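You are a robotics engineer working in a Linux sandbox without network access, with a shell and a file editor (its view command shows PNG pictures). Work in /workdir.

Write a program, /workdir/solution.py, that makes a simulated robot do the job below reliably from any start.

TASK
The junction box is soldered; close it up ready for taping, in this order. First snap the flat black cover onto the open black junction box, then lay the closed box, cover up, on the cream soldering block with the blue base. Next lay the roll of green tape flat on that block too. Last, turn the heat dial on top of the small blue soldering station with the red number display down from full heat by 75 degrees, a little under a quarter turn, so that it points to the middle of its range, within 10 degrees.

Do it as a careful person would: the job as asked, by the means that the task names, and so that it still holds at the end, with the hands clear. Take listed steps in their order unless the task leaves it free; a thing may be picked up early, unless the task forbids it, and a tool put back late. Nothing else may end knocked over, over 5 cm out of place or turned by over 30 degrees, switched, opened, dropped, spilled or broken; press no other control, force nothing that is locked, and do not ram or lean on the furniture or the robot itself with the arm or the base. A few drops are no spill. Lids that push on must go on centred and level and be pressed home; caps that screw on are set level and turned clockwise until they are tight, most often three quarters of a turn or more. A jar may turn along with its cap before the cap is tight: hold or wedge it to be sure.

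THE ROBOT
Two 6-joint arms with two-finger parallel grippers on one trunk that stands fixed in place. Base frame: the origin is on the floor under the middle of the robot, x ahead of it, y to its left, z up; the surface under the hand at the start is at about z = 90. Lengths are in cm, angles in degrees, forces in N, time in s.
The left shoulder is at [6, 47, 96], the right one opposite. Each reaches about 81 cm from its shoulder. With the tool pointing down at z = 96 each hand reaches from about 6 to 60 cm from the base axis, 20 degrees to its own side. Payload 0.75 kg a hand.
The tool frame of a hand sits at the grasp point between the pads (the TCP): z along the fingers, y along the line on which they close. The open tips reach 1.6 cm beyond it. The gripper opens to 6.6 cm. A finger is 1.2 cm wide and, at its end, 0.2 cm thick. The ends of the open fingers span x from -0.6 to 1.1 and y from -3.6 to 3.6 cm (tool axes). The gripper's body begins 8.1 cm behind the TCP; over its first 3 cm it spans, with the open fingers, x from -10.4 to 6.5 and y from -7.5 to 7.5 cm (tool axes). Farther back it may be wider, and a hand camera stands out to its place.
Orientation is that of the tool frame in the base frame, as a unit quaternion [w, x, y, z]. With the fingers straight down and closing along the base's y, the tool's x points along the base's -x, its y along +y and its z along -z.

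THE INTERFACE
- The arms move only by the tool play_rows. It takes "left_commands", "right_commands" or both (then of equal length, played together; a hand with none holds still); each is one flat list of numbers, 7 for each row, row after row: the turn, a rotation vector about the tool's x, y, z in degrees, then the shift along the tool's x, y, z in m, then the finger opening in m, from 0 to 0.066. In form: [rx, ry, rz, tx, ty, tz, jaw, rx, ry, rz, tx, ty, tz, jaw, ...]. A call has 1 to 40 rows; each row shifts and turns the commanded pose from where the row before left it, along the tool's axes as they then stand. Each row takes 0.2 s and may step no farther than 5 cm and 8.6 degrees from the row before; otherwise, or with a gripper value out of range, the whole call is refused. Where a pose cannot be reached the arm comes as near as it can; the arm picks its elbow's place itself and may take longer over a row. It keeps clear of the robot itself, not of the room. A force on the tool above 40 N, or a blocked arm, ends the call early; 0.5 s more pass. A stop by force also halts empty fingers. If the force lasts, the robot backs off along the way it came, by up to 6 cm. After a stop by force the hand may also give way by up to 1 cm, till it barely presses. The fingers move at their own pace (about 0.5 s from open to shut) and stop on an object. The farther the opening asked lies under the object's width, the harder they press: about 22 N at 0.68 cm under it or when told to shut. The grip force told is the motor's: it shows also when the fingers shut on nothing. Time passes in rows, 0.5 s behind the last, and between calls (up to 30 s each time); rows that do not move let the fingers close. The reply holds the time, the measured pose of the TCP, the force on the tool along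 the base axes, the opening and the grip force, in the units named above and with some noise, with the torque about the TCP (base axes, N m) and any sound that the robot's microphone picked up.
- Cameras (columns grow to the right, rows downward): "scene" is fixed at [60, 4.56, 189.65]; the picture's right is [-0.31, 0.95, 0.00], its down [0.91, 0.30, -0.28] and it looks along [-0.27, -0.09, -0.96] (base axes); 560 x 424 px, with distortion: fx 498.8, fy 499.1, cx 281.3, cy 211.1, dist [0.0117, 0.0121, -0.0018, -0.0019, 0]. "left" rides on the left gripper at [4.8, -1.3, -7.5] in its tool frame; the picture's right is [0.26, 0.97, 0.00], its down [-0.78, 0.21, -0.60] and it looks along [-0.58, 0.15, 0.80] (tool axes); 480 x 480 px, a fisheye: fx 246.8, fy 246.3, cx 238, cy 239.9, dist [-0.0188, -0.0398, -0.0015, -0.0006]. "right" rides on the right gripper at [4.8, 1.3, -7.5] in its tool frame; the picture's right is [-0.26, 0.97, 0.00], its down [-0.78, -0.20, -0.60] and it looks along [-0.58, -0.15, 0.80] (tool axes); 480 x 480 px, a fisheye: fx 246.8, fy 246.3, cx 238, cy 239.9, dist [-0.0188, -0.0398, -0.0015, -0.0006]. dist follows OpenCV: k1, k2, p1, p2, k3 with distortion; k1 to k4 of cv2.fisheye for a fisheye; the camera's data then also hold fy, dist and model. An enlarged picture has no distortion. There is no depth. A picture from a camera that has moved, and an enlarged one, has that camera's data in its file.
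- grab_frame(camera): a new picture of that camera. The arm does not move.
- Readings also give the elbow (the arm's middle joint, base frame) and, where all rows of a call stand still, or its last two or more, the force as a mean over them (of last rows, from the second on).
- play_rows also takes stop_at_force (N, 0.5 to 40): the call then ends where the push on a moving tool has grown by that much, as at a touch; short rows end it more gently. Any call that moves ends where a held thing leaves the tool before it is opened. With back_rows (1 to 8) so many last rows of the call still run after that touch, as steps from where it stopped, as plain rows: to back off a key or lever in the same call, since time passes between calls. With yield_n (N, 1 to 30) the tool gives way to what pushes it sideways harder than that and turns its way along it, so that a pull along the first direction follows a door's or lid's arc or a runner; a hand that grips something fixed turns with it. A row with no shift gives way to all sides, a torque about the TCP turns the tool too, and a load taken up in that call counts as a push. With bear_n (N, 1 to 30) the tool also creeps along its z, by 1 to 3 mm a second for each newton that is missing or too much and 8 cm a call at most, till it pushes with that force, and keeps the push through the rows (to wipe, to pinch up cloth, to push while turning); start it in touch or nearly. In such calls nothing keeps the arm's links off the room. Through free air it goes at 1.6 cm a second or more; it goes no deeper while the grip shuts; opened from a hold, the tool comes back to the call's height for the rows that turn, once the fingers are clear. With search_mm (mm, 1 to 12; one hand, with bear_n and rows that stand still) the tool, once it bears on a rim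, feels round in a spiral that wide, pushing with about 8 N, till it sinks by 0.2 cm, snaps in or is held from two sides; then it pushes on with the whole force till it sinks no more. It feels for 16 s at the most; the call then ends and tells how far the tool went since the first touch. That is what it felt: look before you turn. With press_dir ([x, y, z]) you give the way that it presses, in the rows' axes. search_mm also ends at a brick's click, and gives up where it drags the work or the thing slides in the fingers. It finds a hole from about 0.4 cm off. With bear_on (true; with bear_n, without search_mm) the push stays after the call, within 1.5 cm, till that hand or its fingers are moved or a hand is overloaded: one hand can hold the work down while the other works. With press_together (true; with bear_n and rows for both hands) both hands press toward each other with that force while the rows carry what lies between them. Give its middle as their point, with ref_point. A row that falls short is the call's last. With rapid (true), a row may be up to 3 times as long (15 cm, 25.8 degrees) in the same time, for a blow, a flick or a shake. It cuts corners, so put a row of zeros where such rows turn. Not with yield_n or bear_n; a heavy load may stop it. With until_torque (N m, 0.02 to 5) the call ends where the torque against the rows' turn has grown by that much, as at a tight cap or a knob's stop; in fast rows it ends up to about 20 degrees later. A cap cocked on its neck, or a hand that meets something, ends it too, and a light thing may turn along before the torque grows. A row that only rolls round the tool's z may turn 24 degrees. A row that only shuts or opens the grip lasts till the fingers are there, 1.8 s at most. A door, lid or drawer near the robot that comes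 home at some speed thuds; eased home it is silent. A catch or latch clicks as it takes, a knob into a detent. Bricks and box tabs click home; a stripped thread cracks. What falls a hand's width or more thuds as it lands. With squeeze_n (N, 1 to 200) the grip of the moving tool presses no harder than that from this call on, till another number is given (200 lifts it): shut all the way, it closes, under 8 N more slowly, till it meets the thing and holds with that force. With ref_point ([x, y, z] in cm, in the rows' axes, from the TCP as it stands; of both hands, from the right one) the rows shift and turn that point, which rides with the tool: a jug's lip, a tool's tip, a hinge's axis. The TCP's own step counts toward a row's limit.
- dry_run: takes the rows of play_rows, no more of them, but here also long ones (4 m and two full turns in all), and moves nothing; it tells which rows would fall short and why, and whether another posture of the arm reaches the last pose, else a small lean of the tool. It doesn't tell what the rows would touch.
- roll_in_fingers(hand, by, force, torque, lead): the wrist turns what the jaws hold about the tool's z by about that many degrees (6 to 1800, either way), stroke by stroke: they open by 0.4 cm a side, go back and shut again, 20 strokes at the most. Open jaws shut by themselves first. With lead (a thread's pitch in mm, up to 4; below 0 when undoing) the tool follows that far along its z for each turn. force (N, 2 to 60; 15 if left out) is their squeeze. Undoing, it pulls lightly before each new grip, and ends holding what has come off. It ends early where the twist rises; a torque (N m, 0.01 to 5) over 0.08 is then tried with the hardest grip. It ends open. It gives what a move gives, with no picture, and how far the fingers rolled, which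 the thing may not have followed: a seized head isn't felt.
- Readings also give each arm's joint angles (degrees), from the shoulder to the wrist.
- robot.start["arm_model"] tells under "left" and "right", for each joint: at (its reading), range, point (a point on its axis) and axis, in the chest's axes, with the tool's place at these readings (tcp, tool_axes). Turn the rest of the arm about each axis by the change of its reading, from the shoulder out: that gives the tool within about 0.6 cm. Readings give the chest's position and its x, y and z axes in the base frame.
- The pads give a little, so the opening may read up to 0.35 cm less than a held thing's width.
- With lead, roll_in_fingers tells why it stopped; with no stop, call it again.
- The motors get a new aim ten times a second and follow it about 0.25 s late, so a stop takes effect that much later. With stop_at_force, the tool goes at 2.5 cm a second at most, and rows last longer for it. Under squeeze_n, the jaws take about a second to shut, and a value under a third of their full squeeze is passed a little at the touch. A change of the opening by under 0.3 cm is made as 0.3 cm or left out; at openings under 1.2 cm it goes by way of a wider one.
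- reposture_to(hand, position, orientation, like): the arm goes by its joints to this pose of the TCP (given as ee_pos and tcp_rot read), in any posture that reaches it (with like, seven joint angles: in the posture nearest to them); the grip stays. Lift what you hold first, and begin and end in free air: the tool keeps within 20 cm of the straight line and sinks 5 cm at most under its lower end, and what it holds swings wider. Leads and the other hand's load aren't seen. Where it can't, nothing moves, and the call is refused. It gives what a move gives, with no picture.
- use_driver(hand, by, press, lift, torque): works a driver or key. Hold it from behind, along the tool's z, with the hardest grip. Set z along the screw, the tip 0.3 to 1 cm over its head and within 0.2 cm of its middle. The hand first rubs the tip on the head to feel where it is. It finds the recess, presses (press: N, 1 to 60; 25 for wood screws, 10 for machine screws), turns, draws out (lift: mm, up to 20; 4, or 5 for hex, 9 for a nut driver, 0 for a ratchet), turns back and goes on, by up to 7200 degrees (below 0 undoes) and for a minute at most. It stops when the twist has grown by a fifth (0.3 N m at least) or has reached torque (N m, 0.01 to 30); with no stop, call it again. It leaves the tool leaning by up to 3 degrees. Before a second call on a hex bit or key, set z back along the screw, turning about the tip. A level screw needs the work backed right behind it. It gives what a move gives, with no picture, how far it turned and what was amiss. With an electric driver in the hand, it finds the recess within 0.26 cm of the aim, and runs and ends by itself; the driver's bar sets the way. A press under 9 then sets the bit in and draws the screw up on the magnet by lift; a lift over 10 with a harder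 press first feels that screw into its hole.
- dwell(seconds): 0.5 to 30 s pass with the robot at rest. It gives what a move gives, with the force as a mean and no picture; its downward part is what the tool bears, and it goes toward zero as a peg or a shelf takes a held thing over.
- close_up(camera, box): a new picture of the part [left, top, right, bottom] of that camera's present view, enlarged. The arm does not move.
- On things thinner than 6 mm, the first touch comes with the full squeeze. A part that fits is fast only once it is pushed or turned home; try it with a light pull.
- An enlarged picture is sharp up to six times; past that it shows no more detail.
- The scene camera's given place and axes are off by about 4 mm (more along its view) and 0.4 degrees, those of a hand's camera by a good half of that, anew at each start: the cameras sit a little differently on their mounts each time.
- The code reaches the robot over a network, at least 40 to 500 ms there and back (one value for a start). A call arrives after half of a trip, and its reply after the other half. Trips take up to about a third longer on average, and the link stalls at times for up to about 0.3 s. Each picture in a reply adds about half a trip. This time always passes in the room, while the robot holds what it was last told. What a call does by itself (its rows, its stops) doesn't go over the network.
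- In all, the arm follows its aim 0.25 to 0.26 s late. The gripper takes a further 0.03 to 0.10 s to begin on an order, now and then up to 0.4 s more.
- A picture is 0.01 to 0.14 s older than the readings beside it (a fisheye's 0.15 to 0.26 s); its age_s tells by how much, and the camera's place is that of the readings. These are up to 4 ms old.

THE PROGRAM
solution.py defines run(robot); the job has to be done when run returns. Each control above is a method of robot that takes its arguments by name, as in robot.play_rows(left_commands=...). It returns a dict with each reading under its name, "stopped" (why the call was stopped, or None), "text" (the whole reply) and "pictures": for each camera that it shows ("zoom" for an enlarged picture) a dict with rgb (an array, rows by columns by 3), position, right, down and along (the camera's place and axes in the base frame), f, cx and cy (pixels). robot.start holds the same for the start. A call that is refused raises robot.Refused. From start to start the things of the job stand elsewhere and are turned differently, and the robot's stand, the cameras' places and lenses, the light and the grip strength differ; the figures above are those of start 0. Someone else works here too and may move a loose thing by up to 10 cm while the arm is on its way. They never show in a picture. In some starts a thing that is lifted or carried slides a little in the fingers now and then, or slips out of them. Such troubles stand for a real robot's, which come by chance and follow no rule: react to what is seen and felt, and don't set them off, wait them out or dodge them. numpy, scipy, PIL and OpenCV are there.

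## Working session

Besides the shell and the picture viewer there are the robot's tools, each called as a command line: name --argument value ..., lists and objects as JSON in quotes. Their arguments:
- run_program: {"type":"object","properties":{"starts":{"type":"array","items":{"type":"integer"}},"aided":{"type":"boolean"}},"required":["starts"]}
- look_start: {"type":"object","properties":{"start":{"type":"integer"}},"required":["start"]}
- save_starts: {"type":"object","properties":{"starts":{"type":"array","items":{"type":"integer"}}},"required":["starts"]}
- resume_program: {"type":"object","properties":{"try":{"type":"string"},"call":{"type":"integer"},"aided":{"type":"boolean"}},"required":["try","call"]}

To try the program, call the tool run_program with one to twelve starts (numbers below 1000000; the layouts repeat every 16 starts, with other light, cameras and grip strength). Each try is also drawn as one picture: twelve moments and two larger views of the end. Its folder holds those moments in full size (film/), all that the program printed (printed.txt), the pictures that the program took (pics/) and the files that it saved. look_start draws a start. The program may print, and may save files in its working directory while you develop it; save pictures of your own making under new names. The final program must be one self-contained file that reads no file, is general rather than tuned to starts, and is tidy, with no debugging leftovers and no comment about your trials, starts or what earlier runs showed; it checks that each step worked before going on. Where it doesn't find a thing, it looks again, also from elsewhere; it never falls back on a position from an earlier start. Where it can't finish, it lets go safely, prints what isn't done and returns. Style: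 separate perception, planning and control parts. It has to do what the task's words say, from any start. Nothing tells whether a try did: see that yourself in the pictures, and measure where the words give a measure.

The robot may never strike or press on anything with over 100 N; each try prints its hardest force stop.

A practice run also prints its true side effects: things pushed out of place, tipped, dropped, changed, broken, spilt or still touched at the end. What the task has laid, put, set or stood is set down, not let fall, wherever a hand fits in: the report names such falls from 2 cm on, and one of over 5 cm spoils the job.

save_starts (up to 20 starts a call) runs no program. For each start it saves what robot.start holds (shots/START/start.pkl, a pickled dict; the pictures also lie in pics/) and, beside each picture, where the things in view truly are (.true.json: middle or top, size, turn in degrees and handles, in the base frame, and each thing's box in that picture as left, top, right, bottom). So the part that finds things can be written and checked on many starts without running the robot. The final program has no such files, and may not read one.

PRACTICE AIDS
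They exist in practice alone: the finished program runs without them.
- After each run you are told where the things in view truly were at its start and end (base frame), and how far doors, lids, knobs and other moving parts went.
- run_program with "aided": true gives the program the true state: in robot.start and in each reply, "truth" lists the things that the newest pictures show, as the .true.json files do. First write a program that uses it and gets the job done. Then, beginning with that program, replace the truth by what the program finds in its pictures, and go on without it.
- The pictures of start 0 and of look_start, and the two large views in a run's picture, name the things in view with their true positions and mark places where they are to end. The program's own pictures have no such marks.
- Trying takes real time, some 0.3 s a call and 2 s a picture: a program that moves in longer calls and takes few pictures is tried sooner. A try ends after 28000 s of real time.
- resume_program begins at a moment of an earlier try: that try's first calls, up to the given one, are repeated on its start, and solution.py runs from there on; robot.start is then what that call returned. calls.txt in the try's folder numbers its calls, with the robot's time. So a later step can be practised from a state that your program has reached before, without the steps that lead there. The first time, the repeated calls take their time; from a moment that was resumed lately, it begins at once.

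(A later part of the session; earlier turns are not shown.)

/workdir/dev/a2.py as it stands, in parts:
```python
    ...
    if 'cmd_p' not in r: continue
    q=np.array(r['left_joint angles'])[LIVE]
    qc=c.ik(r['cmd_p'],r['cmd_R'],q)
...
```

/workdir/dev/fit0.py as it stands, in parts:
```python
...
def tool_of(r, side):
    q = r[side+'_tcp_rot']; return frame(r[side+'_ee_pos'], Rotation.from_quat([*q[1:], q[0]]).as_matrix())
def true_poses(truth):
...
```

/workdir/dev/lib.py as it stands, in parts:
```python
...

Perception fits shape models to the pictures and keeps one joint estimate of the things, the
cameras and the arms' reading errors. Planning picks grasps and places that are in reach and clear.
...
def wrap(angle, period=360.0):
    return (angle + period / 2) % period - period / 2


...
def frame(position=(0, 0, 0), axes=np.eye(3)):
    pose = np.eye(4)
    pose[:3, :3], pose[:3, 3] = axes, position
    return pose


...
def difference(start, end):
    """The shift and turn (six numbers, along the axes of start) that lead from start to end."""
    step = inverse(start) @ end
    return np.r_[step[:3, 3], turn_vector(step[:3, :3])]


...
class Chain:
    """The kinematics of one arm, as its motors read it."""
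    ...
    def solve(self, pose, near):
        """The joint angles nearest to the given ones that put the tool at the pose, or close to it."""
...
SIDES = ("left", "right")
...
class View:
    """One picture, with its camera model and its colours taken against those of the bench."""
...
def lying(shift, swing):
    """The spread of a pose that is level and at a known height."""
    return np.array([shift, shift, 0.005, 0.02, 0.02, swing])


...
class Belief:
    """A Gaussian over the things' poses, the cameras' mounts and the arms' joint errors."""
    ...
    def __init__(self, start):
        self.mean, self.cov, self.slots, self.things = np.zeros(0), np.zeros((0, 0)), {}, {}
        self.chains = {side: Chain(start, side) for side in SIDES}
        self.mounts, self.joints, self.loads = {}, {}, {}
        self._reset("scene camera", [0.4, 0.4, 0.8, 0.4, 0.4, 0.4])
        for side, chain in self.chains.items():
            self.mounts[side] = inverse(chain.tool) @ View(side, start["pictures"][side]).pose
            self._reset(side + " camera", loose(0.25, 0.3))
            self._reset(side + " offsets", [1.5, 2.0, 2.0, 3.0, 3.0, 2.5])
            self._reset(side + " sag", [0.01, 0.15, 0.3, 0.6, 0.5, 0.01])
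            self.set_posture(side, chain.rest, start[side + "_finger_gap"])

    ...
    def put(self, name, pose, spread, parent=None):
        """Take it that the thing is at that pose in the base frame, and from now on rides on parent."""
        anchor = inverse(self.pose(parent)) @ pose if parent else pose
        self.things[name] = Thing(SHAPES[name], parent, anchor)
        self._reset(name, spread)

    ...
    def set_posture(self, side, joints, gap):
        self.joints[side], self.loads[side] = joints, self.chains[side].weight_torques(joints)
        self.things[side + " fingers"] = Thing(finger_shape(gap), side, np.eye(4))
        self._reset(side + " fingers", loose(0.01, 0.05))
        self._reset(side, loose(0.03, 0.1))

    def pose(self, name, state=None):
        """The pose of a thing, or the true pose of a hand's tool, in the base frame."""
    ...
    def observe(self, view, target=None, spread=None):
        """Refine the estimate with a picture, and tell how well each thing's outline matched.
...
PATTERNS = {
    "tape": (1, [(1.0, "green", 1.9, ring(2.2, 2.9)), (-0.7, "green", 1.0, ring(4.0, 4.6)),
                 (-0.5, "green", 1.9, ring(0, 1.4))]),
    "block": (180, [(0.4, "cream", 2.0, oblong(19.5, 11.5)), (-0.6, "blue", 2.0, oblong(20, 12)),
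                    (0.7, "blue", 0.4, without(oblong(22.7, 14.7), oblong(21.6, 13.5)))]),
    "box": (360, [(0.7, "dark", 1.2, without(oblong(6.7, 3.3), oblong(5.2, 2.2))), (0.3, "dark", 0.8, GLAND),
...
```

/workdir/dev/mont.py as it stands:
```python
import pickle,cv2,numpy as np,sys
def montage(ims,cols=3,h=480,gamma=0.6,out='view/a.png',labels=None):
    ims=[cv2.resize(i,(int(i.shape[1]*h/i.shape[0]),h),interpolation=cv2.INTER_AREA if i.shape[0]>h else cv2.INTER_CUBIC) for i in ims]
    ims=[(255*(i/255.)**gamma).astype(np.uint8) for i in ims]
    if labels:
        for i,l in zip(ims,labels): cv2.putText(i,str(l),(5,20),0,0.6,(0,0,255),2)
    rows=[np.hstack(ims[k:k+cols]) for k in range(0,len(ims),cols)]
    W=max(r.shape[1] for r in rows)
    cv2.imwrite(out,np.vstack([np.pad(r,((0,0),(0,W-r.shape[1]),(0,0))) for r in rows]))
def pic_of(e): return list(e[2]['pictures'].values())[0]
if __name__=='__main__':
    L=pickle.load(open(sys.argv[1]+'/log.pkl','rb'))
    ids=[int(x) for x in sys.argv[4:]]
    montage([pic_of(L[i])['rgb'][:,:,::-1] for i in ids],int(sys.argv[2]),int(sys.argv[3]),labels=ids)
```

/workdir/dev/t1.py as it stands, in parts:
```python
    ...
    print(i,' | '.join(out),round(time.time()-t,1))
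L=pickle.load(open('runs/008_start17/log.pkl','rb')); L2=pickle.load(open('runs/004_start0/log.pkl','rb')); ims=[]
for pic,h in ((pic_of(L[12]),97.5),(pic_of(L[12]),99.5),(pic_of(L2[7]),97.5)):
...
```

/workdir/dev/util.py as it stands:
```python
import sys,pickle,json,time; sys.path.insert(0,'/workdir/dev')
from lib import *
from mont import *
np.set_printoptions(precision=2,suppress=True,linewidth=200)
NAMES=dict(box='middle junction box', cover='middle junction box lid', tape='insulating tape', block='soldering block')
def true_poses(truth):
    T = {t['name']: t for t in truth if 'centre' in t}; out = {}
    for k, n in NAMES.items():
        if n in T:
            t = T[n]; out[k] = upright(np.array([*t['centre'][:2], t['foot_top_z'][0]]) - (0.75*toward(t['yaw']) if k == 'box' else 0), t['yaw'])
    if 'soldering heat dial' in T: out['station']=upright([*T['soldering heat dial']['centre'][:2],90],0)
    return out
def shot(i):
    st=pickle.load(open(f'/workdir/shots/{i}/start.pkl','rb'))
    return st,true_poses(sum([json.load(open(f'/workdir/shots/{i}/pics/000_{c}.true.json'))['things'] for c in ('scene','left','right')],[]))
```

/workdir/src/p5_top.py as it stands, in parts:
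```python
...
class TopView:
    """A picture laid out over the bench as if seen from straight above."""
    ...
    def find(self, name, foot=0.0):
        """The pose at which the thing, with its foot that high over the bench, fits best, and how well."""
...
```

View /workdir/view/a.png

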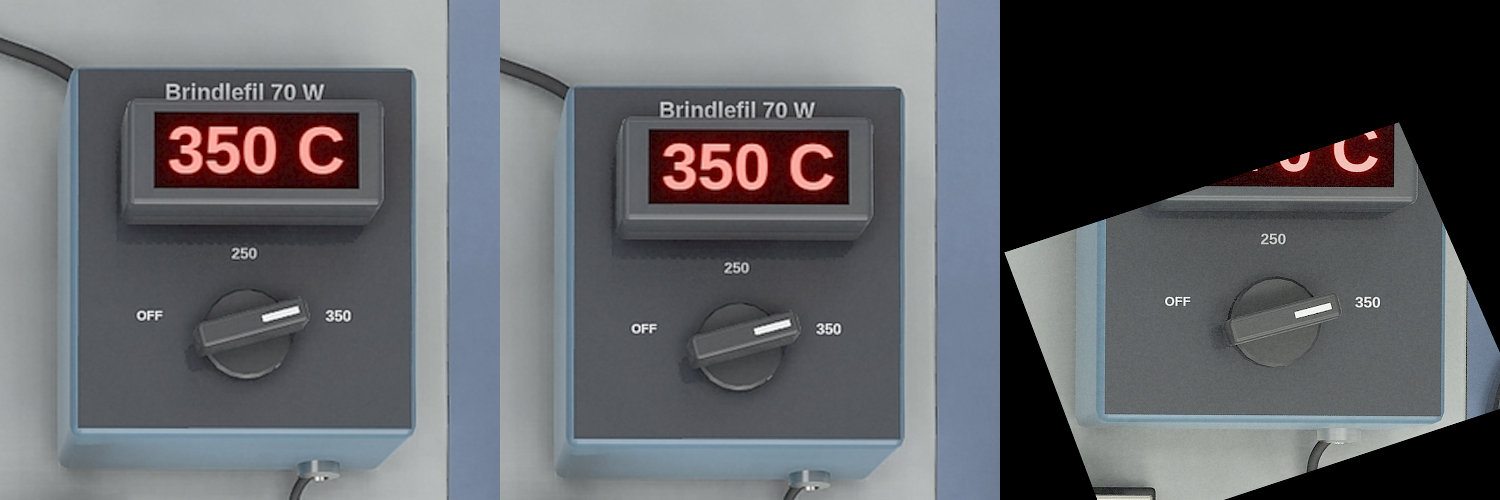

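```bash
cd /workdir && cat >> dev/util.py <<'EOF'
def overlay(b,view,pic,scale=2):
    im=cv2.resize(pic['rgb'][:,:,::-1].copy(),None,fx=scale,fy=scale,interpolation=cv2.INTER_CUBIC)
    if getattr(b,'last_fit',None):
        outs,hit,blank,_=b.last_fit; P=np.vstack([o.pixels for o in outs])
        for p,h,k in zip(P,hit,blank):
            cv2.circle(im,tuple(np.round((p+0.5)*scale*16-8).astype(int)),20,(0,255,0) if h else (255,0,0) if k else (0,0,255),-1,cv2.LINE_AA,4)
    return im
def fm(m): return ' '.join(f"{k.replace(' fingers','F')}:{v.hits}/{v.misses}" for k,v in m.items() if v.hits+v.misses)
EOF
cat > dev/t2.py <<'EOF'
from util import *
L=pickle.load(open(sys.argv[1]+'/log.pkl','rb')); st=L[0][2]
tp=true_poses(st['truth'])
b=Belief(st); pic=pic_of(L[3]); v=View('scene',pic); top=TopView(v,v.pose); white=v.white
for n in ('box','cover','tape','block'):
    p,s=top.find(n); b.put(n,p,lying(1.5,5))
def rep(): return ' '.join(f"{n}{np.round(np.r_[b.pose(n)[:2,3]-tp[n][:2,3],wrap(difference(tp[n],b.pose(n))[5],PATTERNS[n][0])],2)}" for n in ('box','cover','tape','block'))
print(fm(b.observe(v)),rep()); ims=[overlay(b,v,pic)]
for i in range(4,9):
    pic=pic_of(L[i]); v=View('scene',pic,white); print(i,fm(b.observe(v)),rep()); ims.append(overlay(b,v,pic))
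montage(ims,3,500,out='view/b.png'); ims=[]
for i in range(10,66,2):
    if not L[i][2].get('pictures'): continue
    side=list(L[i][2]['pictures'])[0]; r=L[i-1][2]
    if side not in SIDES: continue
    q=r[side+'_tcp_rot']; P=frame(r[side+'_ee_pos'],Rotation.from_quat([*q[1:],q[0]]).as_matrix())
    j=b.chains[side].solve(P,np.array(r[side+'_joint angles'])[Chain.MOVING])
    b.set_posture(side,j,r[side+'_finger_gap']); pic=pic_of(L[i]); v=View(side,pic); t=time.time(); p0=b.pose(side)
    m=b.observe(v); print(i,side,fm(m),'chi %.0f'%b.last_fit[3],'corr',difference(p0,b.pose(side)),'%.1fs'%(time.time()-t)); ims.append(overlay(b,v,pic))
print(rep())
for k in b.slots:
    if k.split()[-1] in ('camera','offsets','sag'): print(k,b.mean[b.slots[k]])
montage(ims[:3]+ims[16:19],3,620)
EOF
python3 dev/t2.py runs/004_start0
```

```text
leftF:0/2 rightF:1/0 box:19/0 tape:20/0 block:70/0 box[-0.27 -1.05 -0.69] cover[ 0.2 -0.6  0. ] tape[-0.05 -0.86  0.17] block[ 0.   -1.09 -0.73]
4 box:123/0 cover:78/0 box[ 0.02 -0.61 -0.97] cover[ 0.1  -0.49 -0.64] tape[ 0.33 -0.52 -0.12] block[ 0.34 -0.77 -0.91]
5 box:70/0 cover:120/0 box[ 0.07 -0.36 -1.08] cover[ 0.16 -0.24 -0.66] tape[ 0.39 -0.29 -0.27] block[ 0.38 -0.54 -0.96]
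6 tape:102/12 block:43/0 box[ 0.07 -0.41 -1.07] cover[ 0.17 -0.3  -0.67] tape[ 0.43 -0.34 -0.29] block[ 0.37 -0.6  -0.92]
7  box[ 0.07 -0.41 -1.07] cover[ 0.17 -0.3  -0.67] tape[ 0.43 -0.34 -0.29] block[ 0.37 -0.6  -0.92]
8 tape:55/2 block:214/0 box[-0.09 -0.52 -1.06] cover[ 0.01 -0.42 -0.68] tape[ 0.28 -0.48  0.43] block[ 0.21 -0.71 -0.9 ]
10 left leftF:31/0 box:19/0 tape:26/0 block:23/0 chi 5 corr [-0.6  -0.44 -0.13 -1.1  -1.78  1.44] 0.4s
12 left leftF:28/0 rightF:6/0 box:35/0 cover:57/0 block:31/0 chi 11 corr [ 0.13  0.06  0.1   0.11 -0.02  0.33] 0.7s
14 left leftF:28/0 box:28/0 cover:74/0 block:25/0 chi 6 corr [ 0.01 -0.12 -0.01 -0.    0.15  0.23] 0.3s
16 left leftF:39/0 rightF:3/0 box:24/0 cover:81/0 block:10/0 chi 22 corr [-0.18 -0.36  0.08  0.32  0.1   0.1 ] 0.6s
18 left leftF:15/0 box:35/1 cover:79/0 block:17/0 chi 2 corr [-0.03 -0.05 -0.02  0.04 -0.12 -0.09] 0.6s
20 left leftF:12/0 box:75/0 cover:24/0 block:29/0 chi 15 corr [-0.03  0.16  0.02 -0.24 -0.04  0.15] 0.4s
22 left leftF:28/0 rightF:3/1 box:77/0 cover:27/0 chi 3 corr [ 0.11 -0.01  0.01  0.06  0.16 -0.1 ] 0.6s
24 left leftF:26/1 box:72/0 cover:25/0 block:28/0 chi 5 corr [ 0.05  0.04  0.03 -0.12 -0.02  0.08] 0.4s
26 left leftF:37/0 box:70/0 cover:26/2 tape:20/0 block:27/0 chi 6 corr [ 0.   -0.06  0.04  0.11 -0.16 -0.11] 0.5s
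28 left leftF:27/0 box:33/0 cover:66/0 tape:25/0 block:37/0 chi 3 corr [0.02 0.04 0.01 0.02 0.05 0.03] 0.4s
30 left leftF:44/0 tape:61/5 block:32/0 chi 16 corr [-0.11  0.14  0.05 -0.07 -0.12 -0.06] 0.3s
32 left leftF:44/0 box:2/0 tape:75/1 block:38/0 chi 10 corr [ 0.01  0.09  0.05 -0.06  0.    0.05] 0.4s
34 left leftF:42/1 box:5/0 block:52/0 chi 3 corr [-0.04  0.03  0.   -0.03 -0.09  0.04] 0.3s
36 left leftF:41/0 block:44/0 chi 5 corr [-0.07  0.05  0.01  0.   -0.09  0.03] 0.2s
38 left leftF:29/1 rightF:0/1 box:41/0 cover:12/0 block:31/0 chi 5 corr [ 0.03  0.03 -0.06 -0.04  0.04 -0.04] 0.7s
40 left leftF:33/0 box:50/1 cover:46/0 block:30/0 chi 11 corr [ 0.13  0.04 -0.02 -0.07  0.21 -0.18] 0.4s
46 right leftF:1/8 rightF:32/1 box:5/17 block:5/27 chi 4 corr [-0. -0. -0.  0. -0. -0.] 0.9s
48 right leftF:10/12 rightF:28/15 box:3/37 cover:0/39 tape:4/10 block:6/9 chi 0 corr [-0. -0.  0. -0. -0.  0.] 1.0s
50 right leftF:9/17 rightF:31/13 box:20/31 cover:6/59 tape:2/10 block:3/11 chi 2 corr [-0. -0.  0. -0.  0.  0.] 1.0s
52 right rightF:25/0 box:16/27 cover:13/43 block:1/11 chi 22 corr [-0.  0. -0.  0. -0. -0.] 0.9s
54 right leftF:1/31 rightF:4/2 box:58/1 cover:21/0 tape:8/1 block:30/0 chi 411 corr [ 1.36 -1.37 -1.39 -7.1   3.53  8.21] 1.6s
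56 right leftF:3/0 rightF:31/3 box:5/30 tape:2/12 block:1/40 chi 34 corr [ 0.65  0.03  0.06  0.55  1.06 -0.05] 1.2s
58 right rightF:31/13 block:1/16 chi 2 corr [ 0.02  0.01 -0.01 -0.01 -0.    0.02] 0.4s
60 right rightF:32/12 block:0/5 chi 0 corr [ 0.01  0.   -0.02 -0.01  0.    0.02] 0.5s
62 right rightF:34/6 chi 1 corr [ 0.    0.   -0.01 -0.01  0.01  0.01] 0.2s
64 right rightF:32/13 chi 0 corr [ 0.    0.   -0.02 -0.01 -0.    0.  ] 0.2s
box[-1.29 -1.41 -2.6 ] cover[-1.14 -1.07 -2.28] tape[-0.25 -1.47 -0.17] block[-0.63 -2.05 -2.54]
scene camera [-0.58 -1.02 -0.09  0.34  0.35  1.77]
left camera [-0.    0.35 -0.06 -0.08 -0.15 -0.16]
left offsets [ 2.7   0.01  0.64 -1.19 -1.77 -0.61]
left sag [ 0.    0.02 -0.22 -0.2   0.21  0.  ]
right camera [-0.17  0.11 -0.03  0.53  0.06 -0.42]
right offsets [ 1.63  6.94  5.74 -1.4  -5.97  9.4 ]
right sag [ 0.   -1.46  0.66  0.36  2.09  0.  ]
```

```bash
cd /workdir && python3 - <<'EOF'
import re
s=open('dev/t2.py').read()
s=s.replace("b=Belief(st); pic","def post(r):\n    for side in SIDES:\n        q=r[side+'_tcp_rot']; P=frame(r[side+'_ee_pos'],Rotation.from_quat([*q[1:],q[0]]).as_matrix())\n        b.set_posture(side,b.chains[side].solve(P,np.array(r[side+'_joint angles'])[Chain.MOVING]),r[side+'_finger_gap'])\nb=Belief(st); post(L[2][2]); pic")
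s=s.replace("b.set_posture(side,j,r[side+'_finger_gap'])","post(r)")
open('dev/t2.py','w').write(s)
EOF
python3 dev/t2.py runs/004_start0 | tail -22
```

```text
34 left leftF:43/1 box:5/0 block:52/0 chi 3 corr [-0.05  0.03  0.01 -0.04 -0.09  0.04] 0.3s
36 left leftF:42/0 block:44/0 chi 5 corr [-0.07  0.05  0.01 -0.   -0.09  0.04] 0.2s
38 left leftF:29/1 rightF:3/1 box:41/0 cover:12/0 block:31/0 chi 5 corr [ 0.04  0.06 -0.07 -0.07  0.05 -0.05] 1.6s
40 left leftF:34/0 box:50/1 cover:46/0 block:30/0 chi 11 corr [ 0.11  0.04  0.   -0.04  0.2  -0.2 ] 0.6s
46 right rightF:38/0 box:29/0 cover:9/0 tape:10/0 block:31/0 chi 91 corr [ 0.71  1.44  1.39  1.49  4.2  -0.86] 0.6s
48 right leftF:22/0 rightF:47/0 box:50/0 cover:42/0 tape:21/2 block:27/2 chi 56 corr [ 0.2  -0.89 -0.02 -0.13 -0.73 -0.15] 0.8s
50 right leftF:22/0 rightF:23/26 box:59/0 cover:72/0 tape:16/6 block:22/0 chi 38 corr [ 0.26  0.13  0.08 -0.11  0.02  0.32] 1.6s
52 right leftF:12/0 rightF:22/6 box:63/0 cover:50/0 block:9/1 chi 93 corr [ 0.22  0.2  -0.07 -0.04  0.03  0.15] 1.0s
54 right leftF:7/0 rightF:1/1 box:57/1 cover:19/0 tape:19/8 block:32/5 chi 189 corr [ 0.58  0.25 -0.06  0.02  1.09  0.2 ] 1.1s
56 right rightF:39/0 box:33/0 tape:21/0 block:40/1 chi 28 corr [-0.12 -0.08  0.06  0.32 -0.25 -0.41] 0.5s
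58 right rightF:40/0 block:9/4 chi 17 corr [-0.01 -0.07  0.1   0.23  0.14 -0.3 ] 0.4s
60 right rightF:40/0 chi 1 corr [ 0.    0.   -0.   -0.    0.01 -0.02] 0.2s
62 right rightF:39/0 chi 1 corr [ 0.    0.   -0.    0.    0.01 -0.01] 0.2s
64 right rightF:40/0 chi 1 corr [ 0.    0.   -0.    0.    0.01 -0.01] 0.2s
box[ 0.63  0.29 -0.29] cover[0.66 0.28 0.11] tape[0.6  0.39 0.26] block[ 0.68  0.35 -0.15]
scene camera [-0.05  0.27 -0.37 -0.27  0.42 -0.62]
left camera [ 0.01  0.3  -0.06 -0.38 -0.23 -0.2 ]
left offsets [ 0.12 -0.45  0.5  -1.12 -1.74 -0.83]
left sag [ 0.    0.03 -0.05  0.17 -0.01  0.  ]
right camera [ 0.22 -0.42  1.13 -0.02 -0.36  0.83]
right offsets [-0.86 -1.83 -2.97  3.51 -4.31  0.7 ]
right sag [ 0.   -0.09  1.25  3.08  1.3  -0.  ]
```

```bash
cd /workdir && cat > dev/t3.py <<'EOF'
from util import *
L=pickle.load(open('runs/004_start0/log.pkl','rb')); st=L[0][2]
b=Belief(st)
for s in SIDES: print(s,b.mounts[s][:3,3], b.chains[s].tool[:3,3], st[s+'_ee_pos'], b.chains[s].limits.tolist())
for i in range(41,66):
    r=L[i][2]
    if 'right_ee_pos' in r: print(i,L[i][0],r['right_ee_pos'],r['right_joint angles'],r['stopped'], len(L[i][1].get('right_commands',[]))//7, L[i][1].get('right_commands',[0]*7)[-7:])
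    else: print(i,{k:(v['position'],v.get('age_s')) for k,v in r['pictures'].items()})
EOF
python3 dev/t3.py; cat dev/e3.py
```

```text
left [ 4.82 -1.33 -7.56] [ 31.62  16.06 109.62] [31.63, 16.05, 109.63] [[-175.0, 175.0], [-104.0, 70.0], [2.0, 178.0], [-175.0, 175.0], [-105.0, 126.0], [-175.0, 175.0]]
right [ 4.79  1.28 -7.58] [ 28.28  -6.62 109.56] [28.29, -6.62, 109.56] [[-175.0, 175.0], [-104.0, 70.0], [2.0, 178.0], [-175.0, 175.0], [-105.0, 126.0], [-175.0, 175.0]]
41 {'zoom': (array([30.74, 14.7 , 97.1 ]), 0.193)}
42 {'zoom': (array([30.73, 14.71, 97.09]), 0.203)}
43 play_rows [21.93, -40.53, 117.89] [21.5, -30.0, 0.0, 94.5, 0.6, 115.6, 21.7] None 0 [0, 0, 0, 0, 0, 0, 0]
44 play_rows [21.93, -40.53, 117.9] [21.5, -30.0, 0.0, 94.5, 0.6, 115.7, 21.7] stopped in row 8 (left hand): the force on the tool passed its limit at 55 N (the readings are from after the stop); the commanded pose is now the measured one 0 [0, 0, 0, 0, 0, 0, 0]
45 play_rows [30.29, -10.63, 110.21] [56.2, 16.9, 0.0, 59.2, 0.1, 103.3, 11.7] None 15 [0.0, 0.0, 0.0, 0.0, 0.0, 0.0, 0.066]
46 {'right': (array([ 25.92, -13.09, 117.76]), 0.241)}
47 play_rows [32.21, -0.34, 98.66] [56.7, 24.2, 0.0, 72.7, 11.7, 66.1, -36.4] None 9 [0.0, 0.0, 0.0, 0.0, 0.0, 0.0, 0.066]
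48 {'right': (array([ 30.89,  -7.37, 104.03]), 0.223)}
49 play_rows [32.19, 3.34, 95.41] [58.1, 29.6, 0.0, 71.1, 14.7, 58.8, -37.3] None 4 [0.0, 0.0, 0.0, 0.0, 0.0, 0.0, 0.05]
50 {'right': (array([ 30.88,  -4.06, 100.3 ]), 0.228)}
51 play_rows [37.92, -0.29, 96.43] [55.7, 24.6, 0.0, 78.4, -0.2, 48.8, 0.6] None 7 [0.0, 0.0, 0.0, 0.0, 0.0, 0.0, 0.02]
52 {'right': (array([ 32.43,  -5.9 , 100.86]), 0.243)}
53 play_rows [40.07, -0.49, 100.25] [62.1, 27.9, 0.0, 68.2, -28.4, 61.3, 56.0] None 8 [0.0, 0.0, 0.0, 0.0, 0.0, 0.0, 0.0]
54 {'right': (array([ 31.77,  -1.36, 103.71]), 0.215)}
55 play_rows [45.25, -9.87, 104.58] [46.4, 17.5, 0.0, 73.9, -9.2, 60.9, 18.9] None 8 [0.0, 0.0, 0.0, 0.0, 0.0, 0.0, 0.066]
56 {'right': (array([ 37.81, -12.61, 108.88]), 0.244)}
57 play_rows [57.7, -20.47, 105.89] [27.6, 19.2, 0.0, 72.7, -1.7, 48.8, 3.8] None 9 [0.0, 0.0, 0.0, 0.0, 0.0, 0.0, 0.066]
58 {'right': (array([ 49.5 , -22.85, 108.75]), 0.213)}
59 play_rows [63.9, -18.45, 103.96] [26.5, 26.4, 0.0, 72.5, -1.5, 26.7, 2.6] None 5 [0.0, 0.0, 0.0, 0.0, 0.0, 0.0, 0.066]
60 {'right': (array([ 55.29, -21.05, 104.53]), 0.241)}
61 play_rows [63.94, -18.51, 103.9] [34.8, 29.7, 0.0, 70.1, -52.1, 38.0, 65.4] None 6 [0.0, 0.0, 0.0, 0.0, 0.0, 0.0, 0.066]
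62 {'right': (array([ 55.01, -17.2 , 103.69]), 0.243)}
63 play_rows [65.95, -17.25, 102.31] [26.9, 29.7, 0.0, 76.6, -11.0, 8.8, 12.5] None 6 [0.0, 0.0, 0.0, 0.0, 0.0, 0.0, 0.066]
64 {'right': (array([ 57.38, -19.73, 101.21]), 0.225)}
65 {'zoom': (array([ 57.38, -19.73, 101.19]), 0.245)}
def run(robot):
    robot = Rec(robot)
    try: go(robot)
    finally: robot.save()
def go(robot):
    a = Arm(robot, 'left'); b = Arm(robot, 'right')
    T = {t['name']: t for t in robot.start['truth'] if 'centre' in t}
    sc = robot.start['pictures']['scene']
    def zoom(p, h=36):
        u, v = project(sc, p)[0]
        return robot.close_up(camera='scene', box=[max(0,int(u-h)), max(0,int(v-h)), min(560,int(u+h)), min(424,int(v+h))])
    def mv(arm, *x, pic=True, **k):
        arm.move(*x, step=2.5, still=2, **k); robot.note(cmd_p=arm.p.copy(), cmd_R=arm.R.copy(), side=arm.side)
        if any('out of reach' in k for k in arm.last) or arm.last['stopped']: print('short', x[0], arm.last['stopped'])
        if pic: return robot.grab_frame(camera=arm.side)
    mv(b, [22, -40, 118], pic=False); mv(a, [22, 40, 118], pic=False)
    robot.grab_frame(camera='scene')
    for n in ['middle junction box', 'middle junction box lid', 'insulating tape', 'soldering heat dial']: zoom(T[n]['centre'])
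    zoom(T['soldering block']['centre'], 80)
    mv(a, [32, 20, 110], pose(-45, 0))
    for p, h, l, j in [((32,4,100),-90,0,6.6), ((32,4,95),-90,0,5), ((32,4,95),-90,25,4), ((34,4,97),-60,25,2), ((40,1,96),-50,25,0), ((40,1,96),-110,30,6.6), ((40,2,97),-30,30,6.6), ((40,2,97),10,35,6.6),
                    ((38,10,98),-30,20,6.6), ((44,22,97),-30,0,6.6), ((44,22,97),-30,25,6.6), ((52,14,98),-35,30,6.6), ((54,14,98),-35,45,6.6), ((40,12,102),-90,30,6.6), ((36,8,97),-60,55,6.6)]:
        r = mv(a, p, pose(h, l), j)
    pic = r['pictures']['left']
    for n in ['middle junction box', 'middle junction box lid']:
        u, v = project(pic, T[n]['centre'])[0]
        robot.close_up(camera='left', box=[int(u-80), max(0, int(v-80)), int(u+80), int(v+80)])
    mv(a, [32, 20, 112], pose(-45, 0), pic=False); mv(a, [22, 40, 118], pose(0, 0), pic=False)
    mv(b, [30, -10, 110], pose(45, 0))
    for p, h, l, j in [((32,0,98),90,20,6.6), ((32,4,95),90,25,5), ((38,0,98),55,30,2), ((40,0,100),15,35,0), ((45,-10,106),30,30,6.6), ((58,-20,106),25,40,6.6), ((64,-18,104),25,55,6.6), ((64,-18,104),0,60,6.6), ((66,-17,102),25,65,6.6)]:
        r = mv(b, p, pose(h, l), j)
    u, v = project(r['pictures']['right'], T['soldering heat dial']['centre'])[0]
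    robot.close_up(camera='right', box=[int(u-90), max(0, int(v-90)), int(u+90), int(v+90)])
    zoom(T['soldering heat dial']['centre'])
    mv(b, None, None, 0.0)
    zoom(T['soldering heat dial']['centre'])
```

View /workdir/view/a.png

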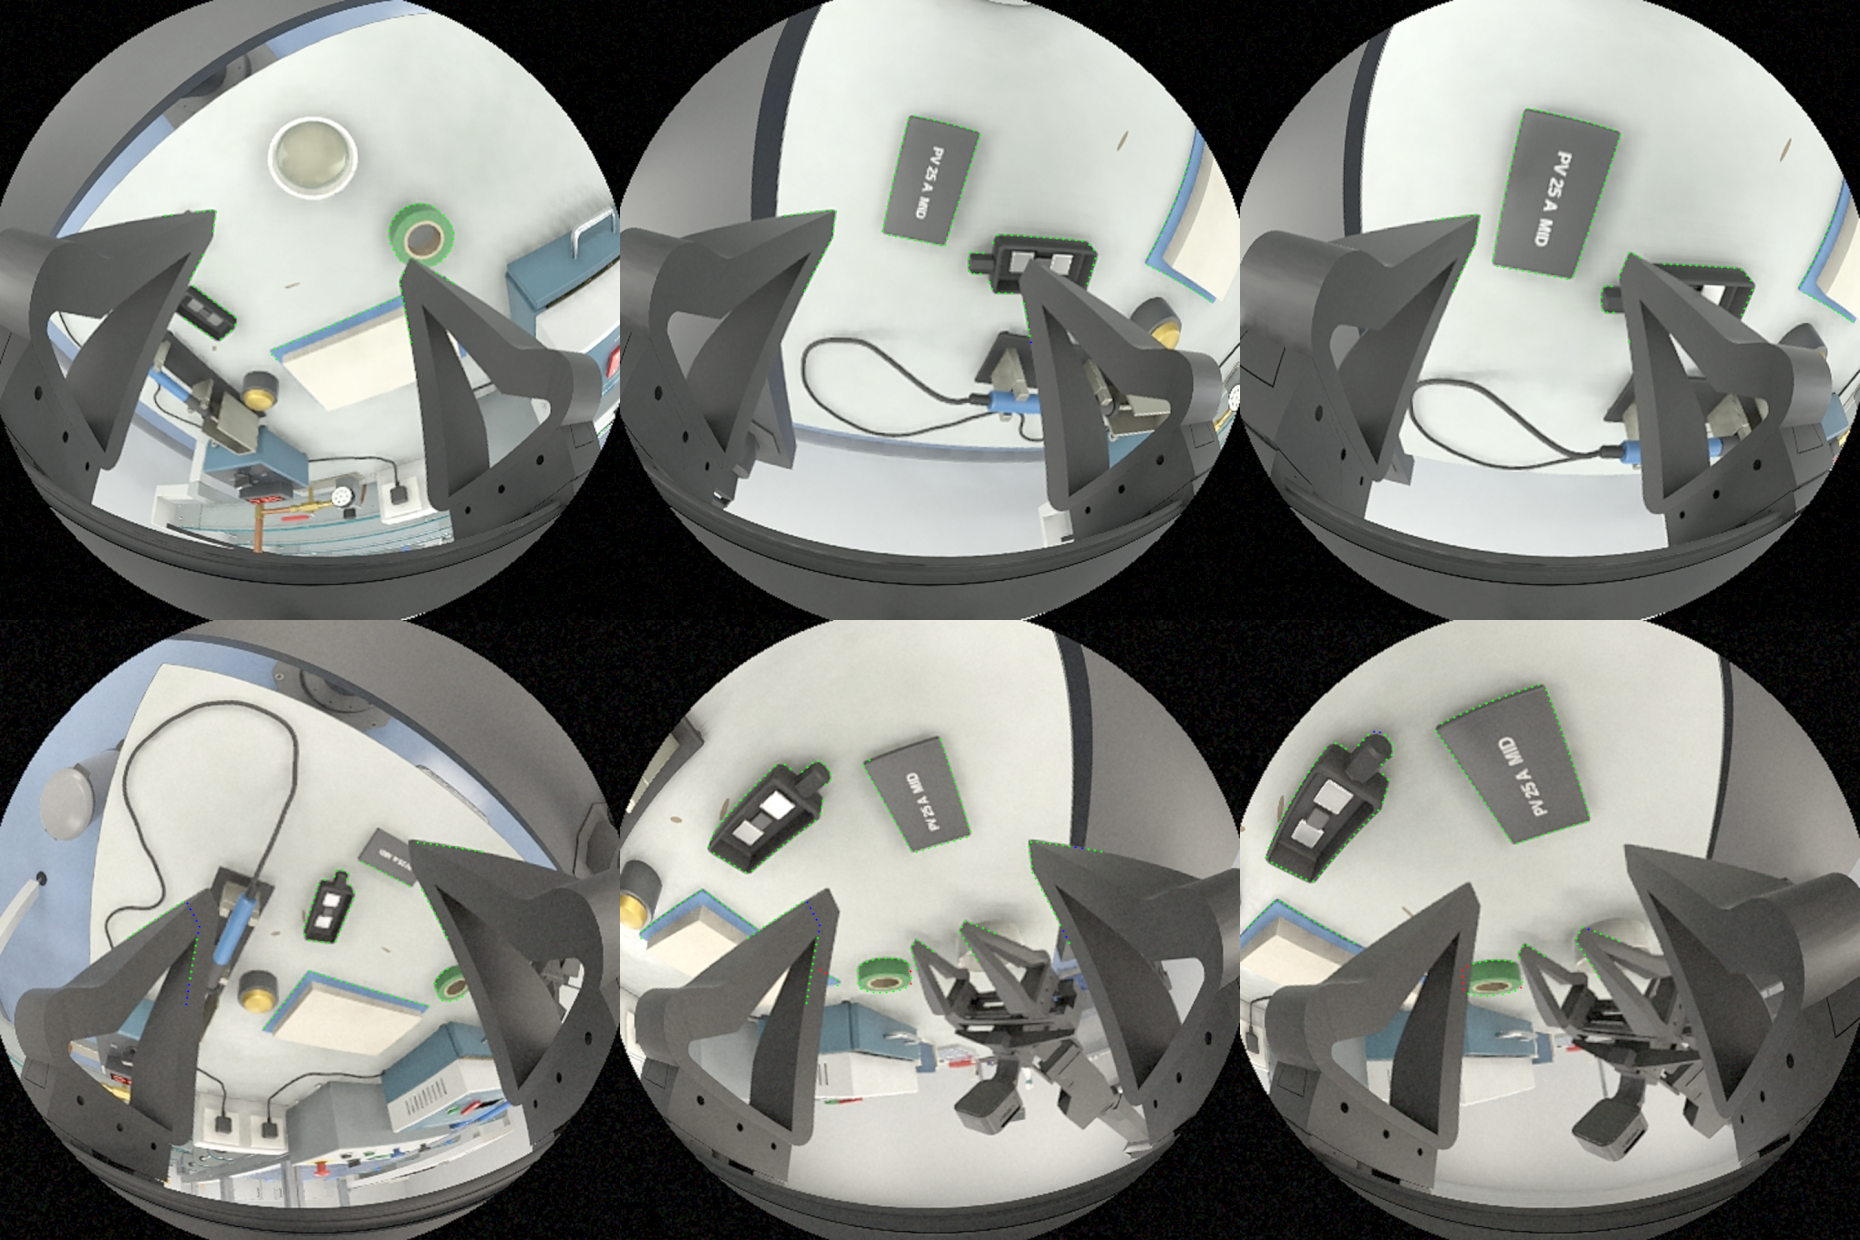

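```bash
cd /workdir && python3 dev/mont.py runs/004_start0 3 520 56 58 60 62 64 65
```

```text
(no output)
```

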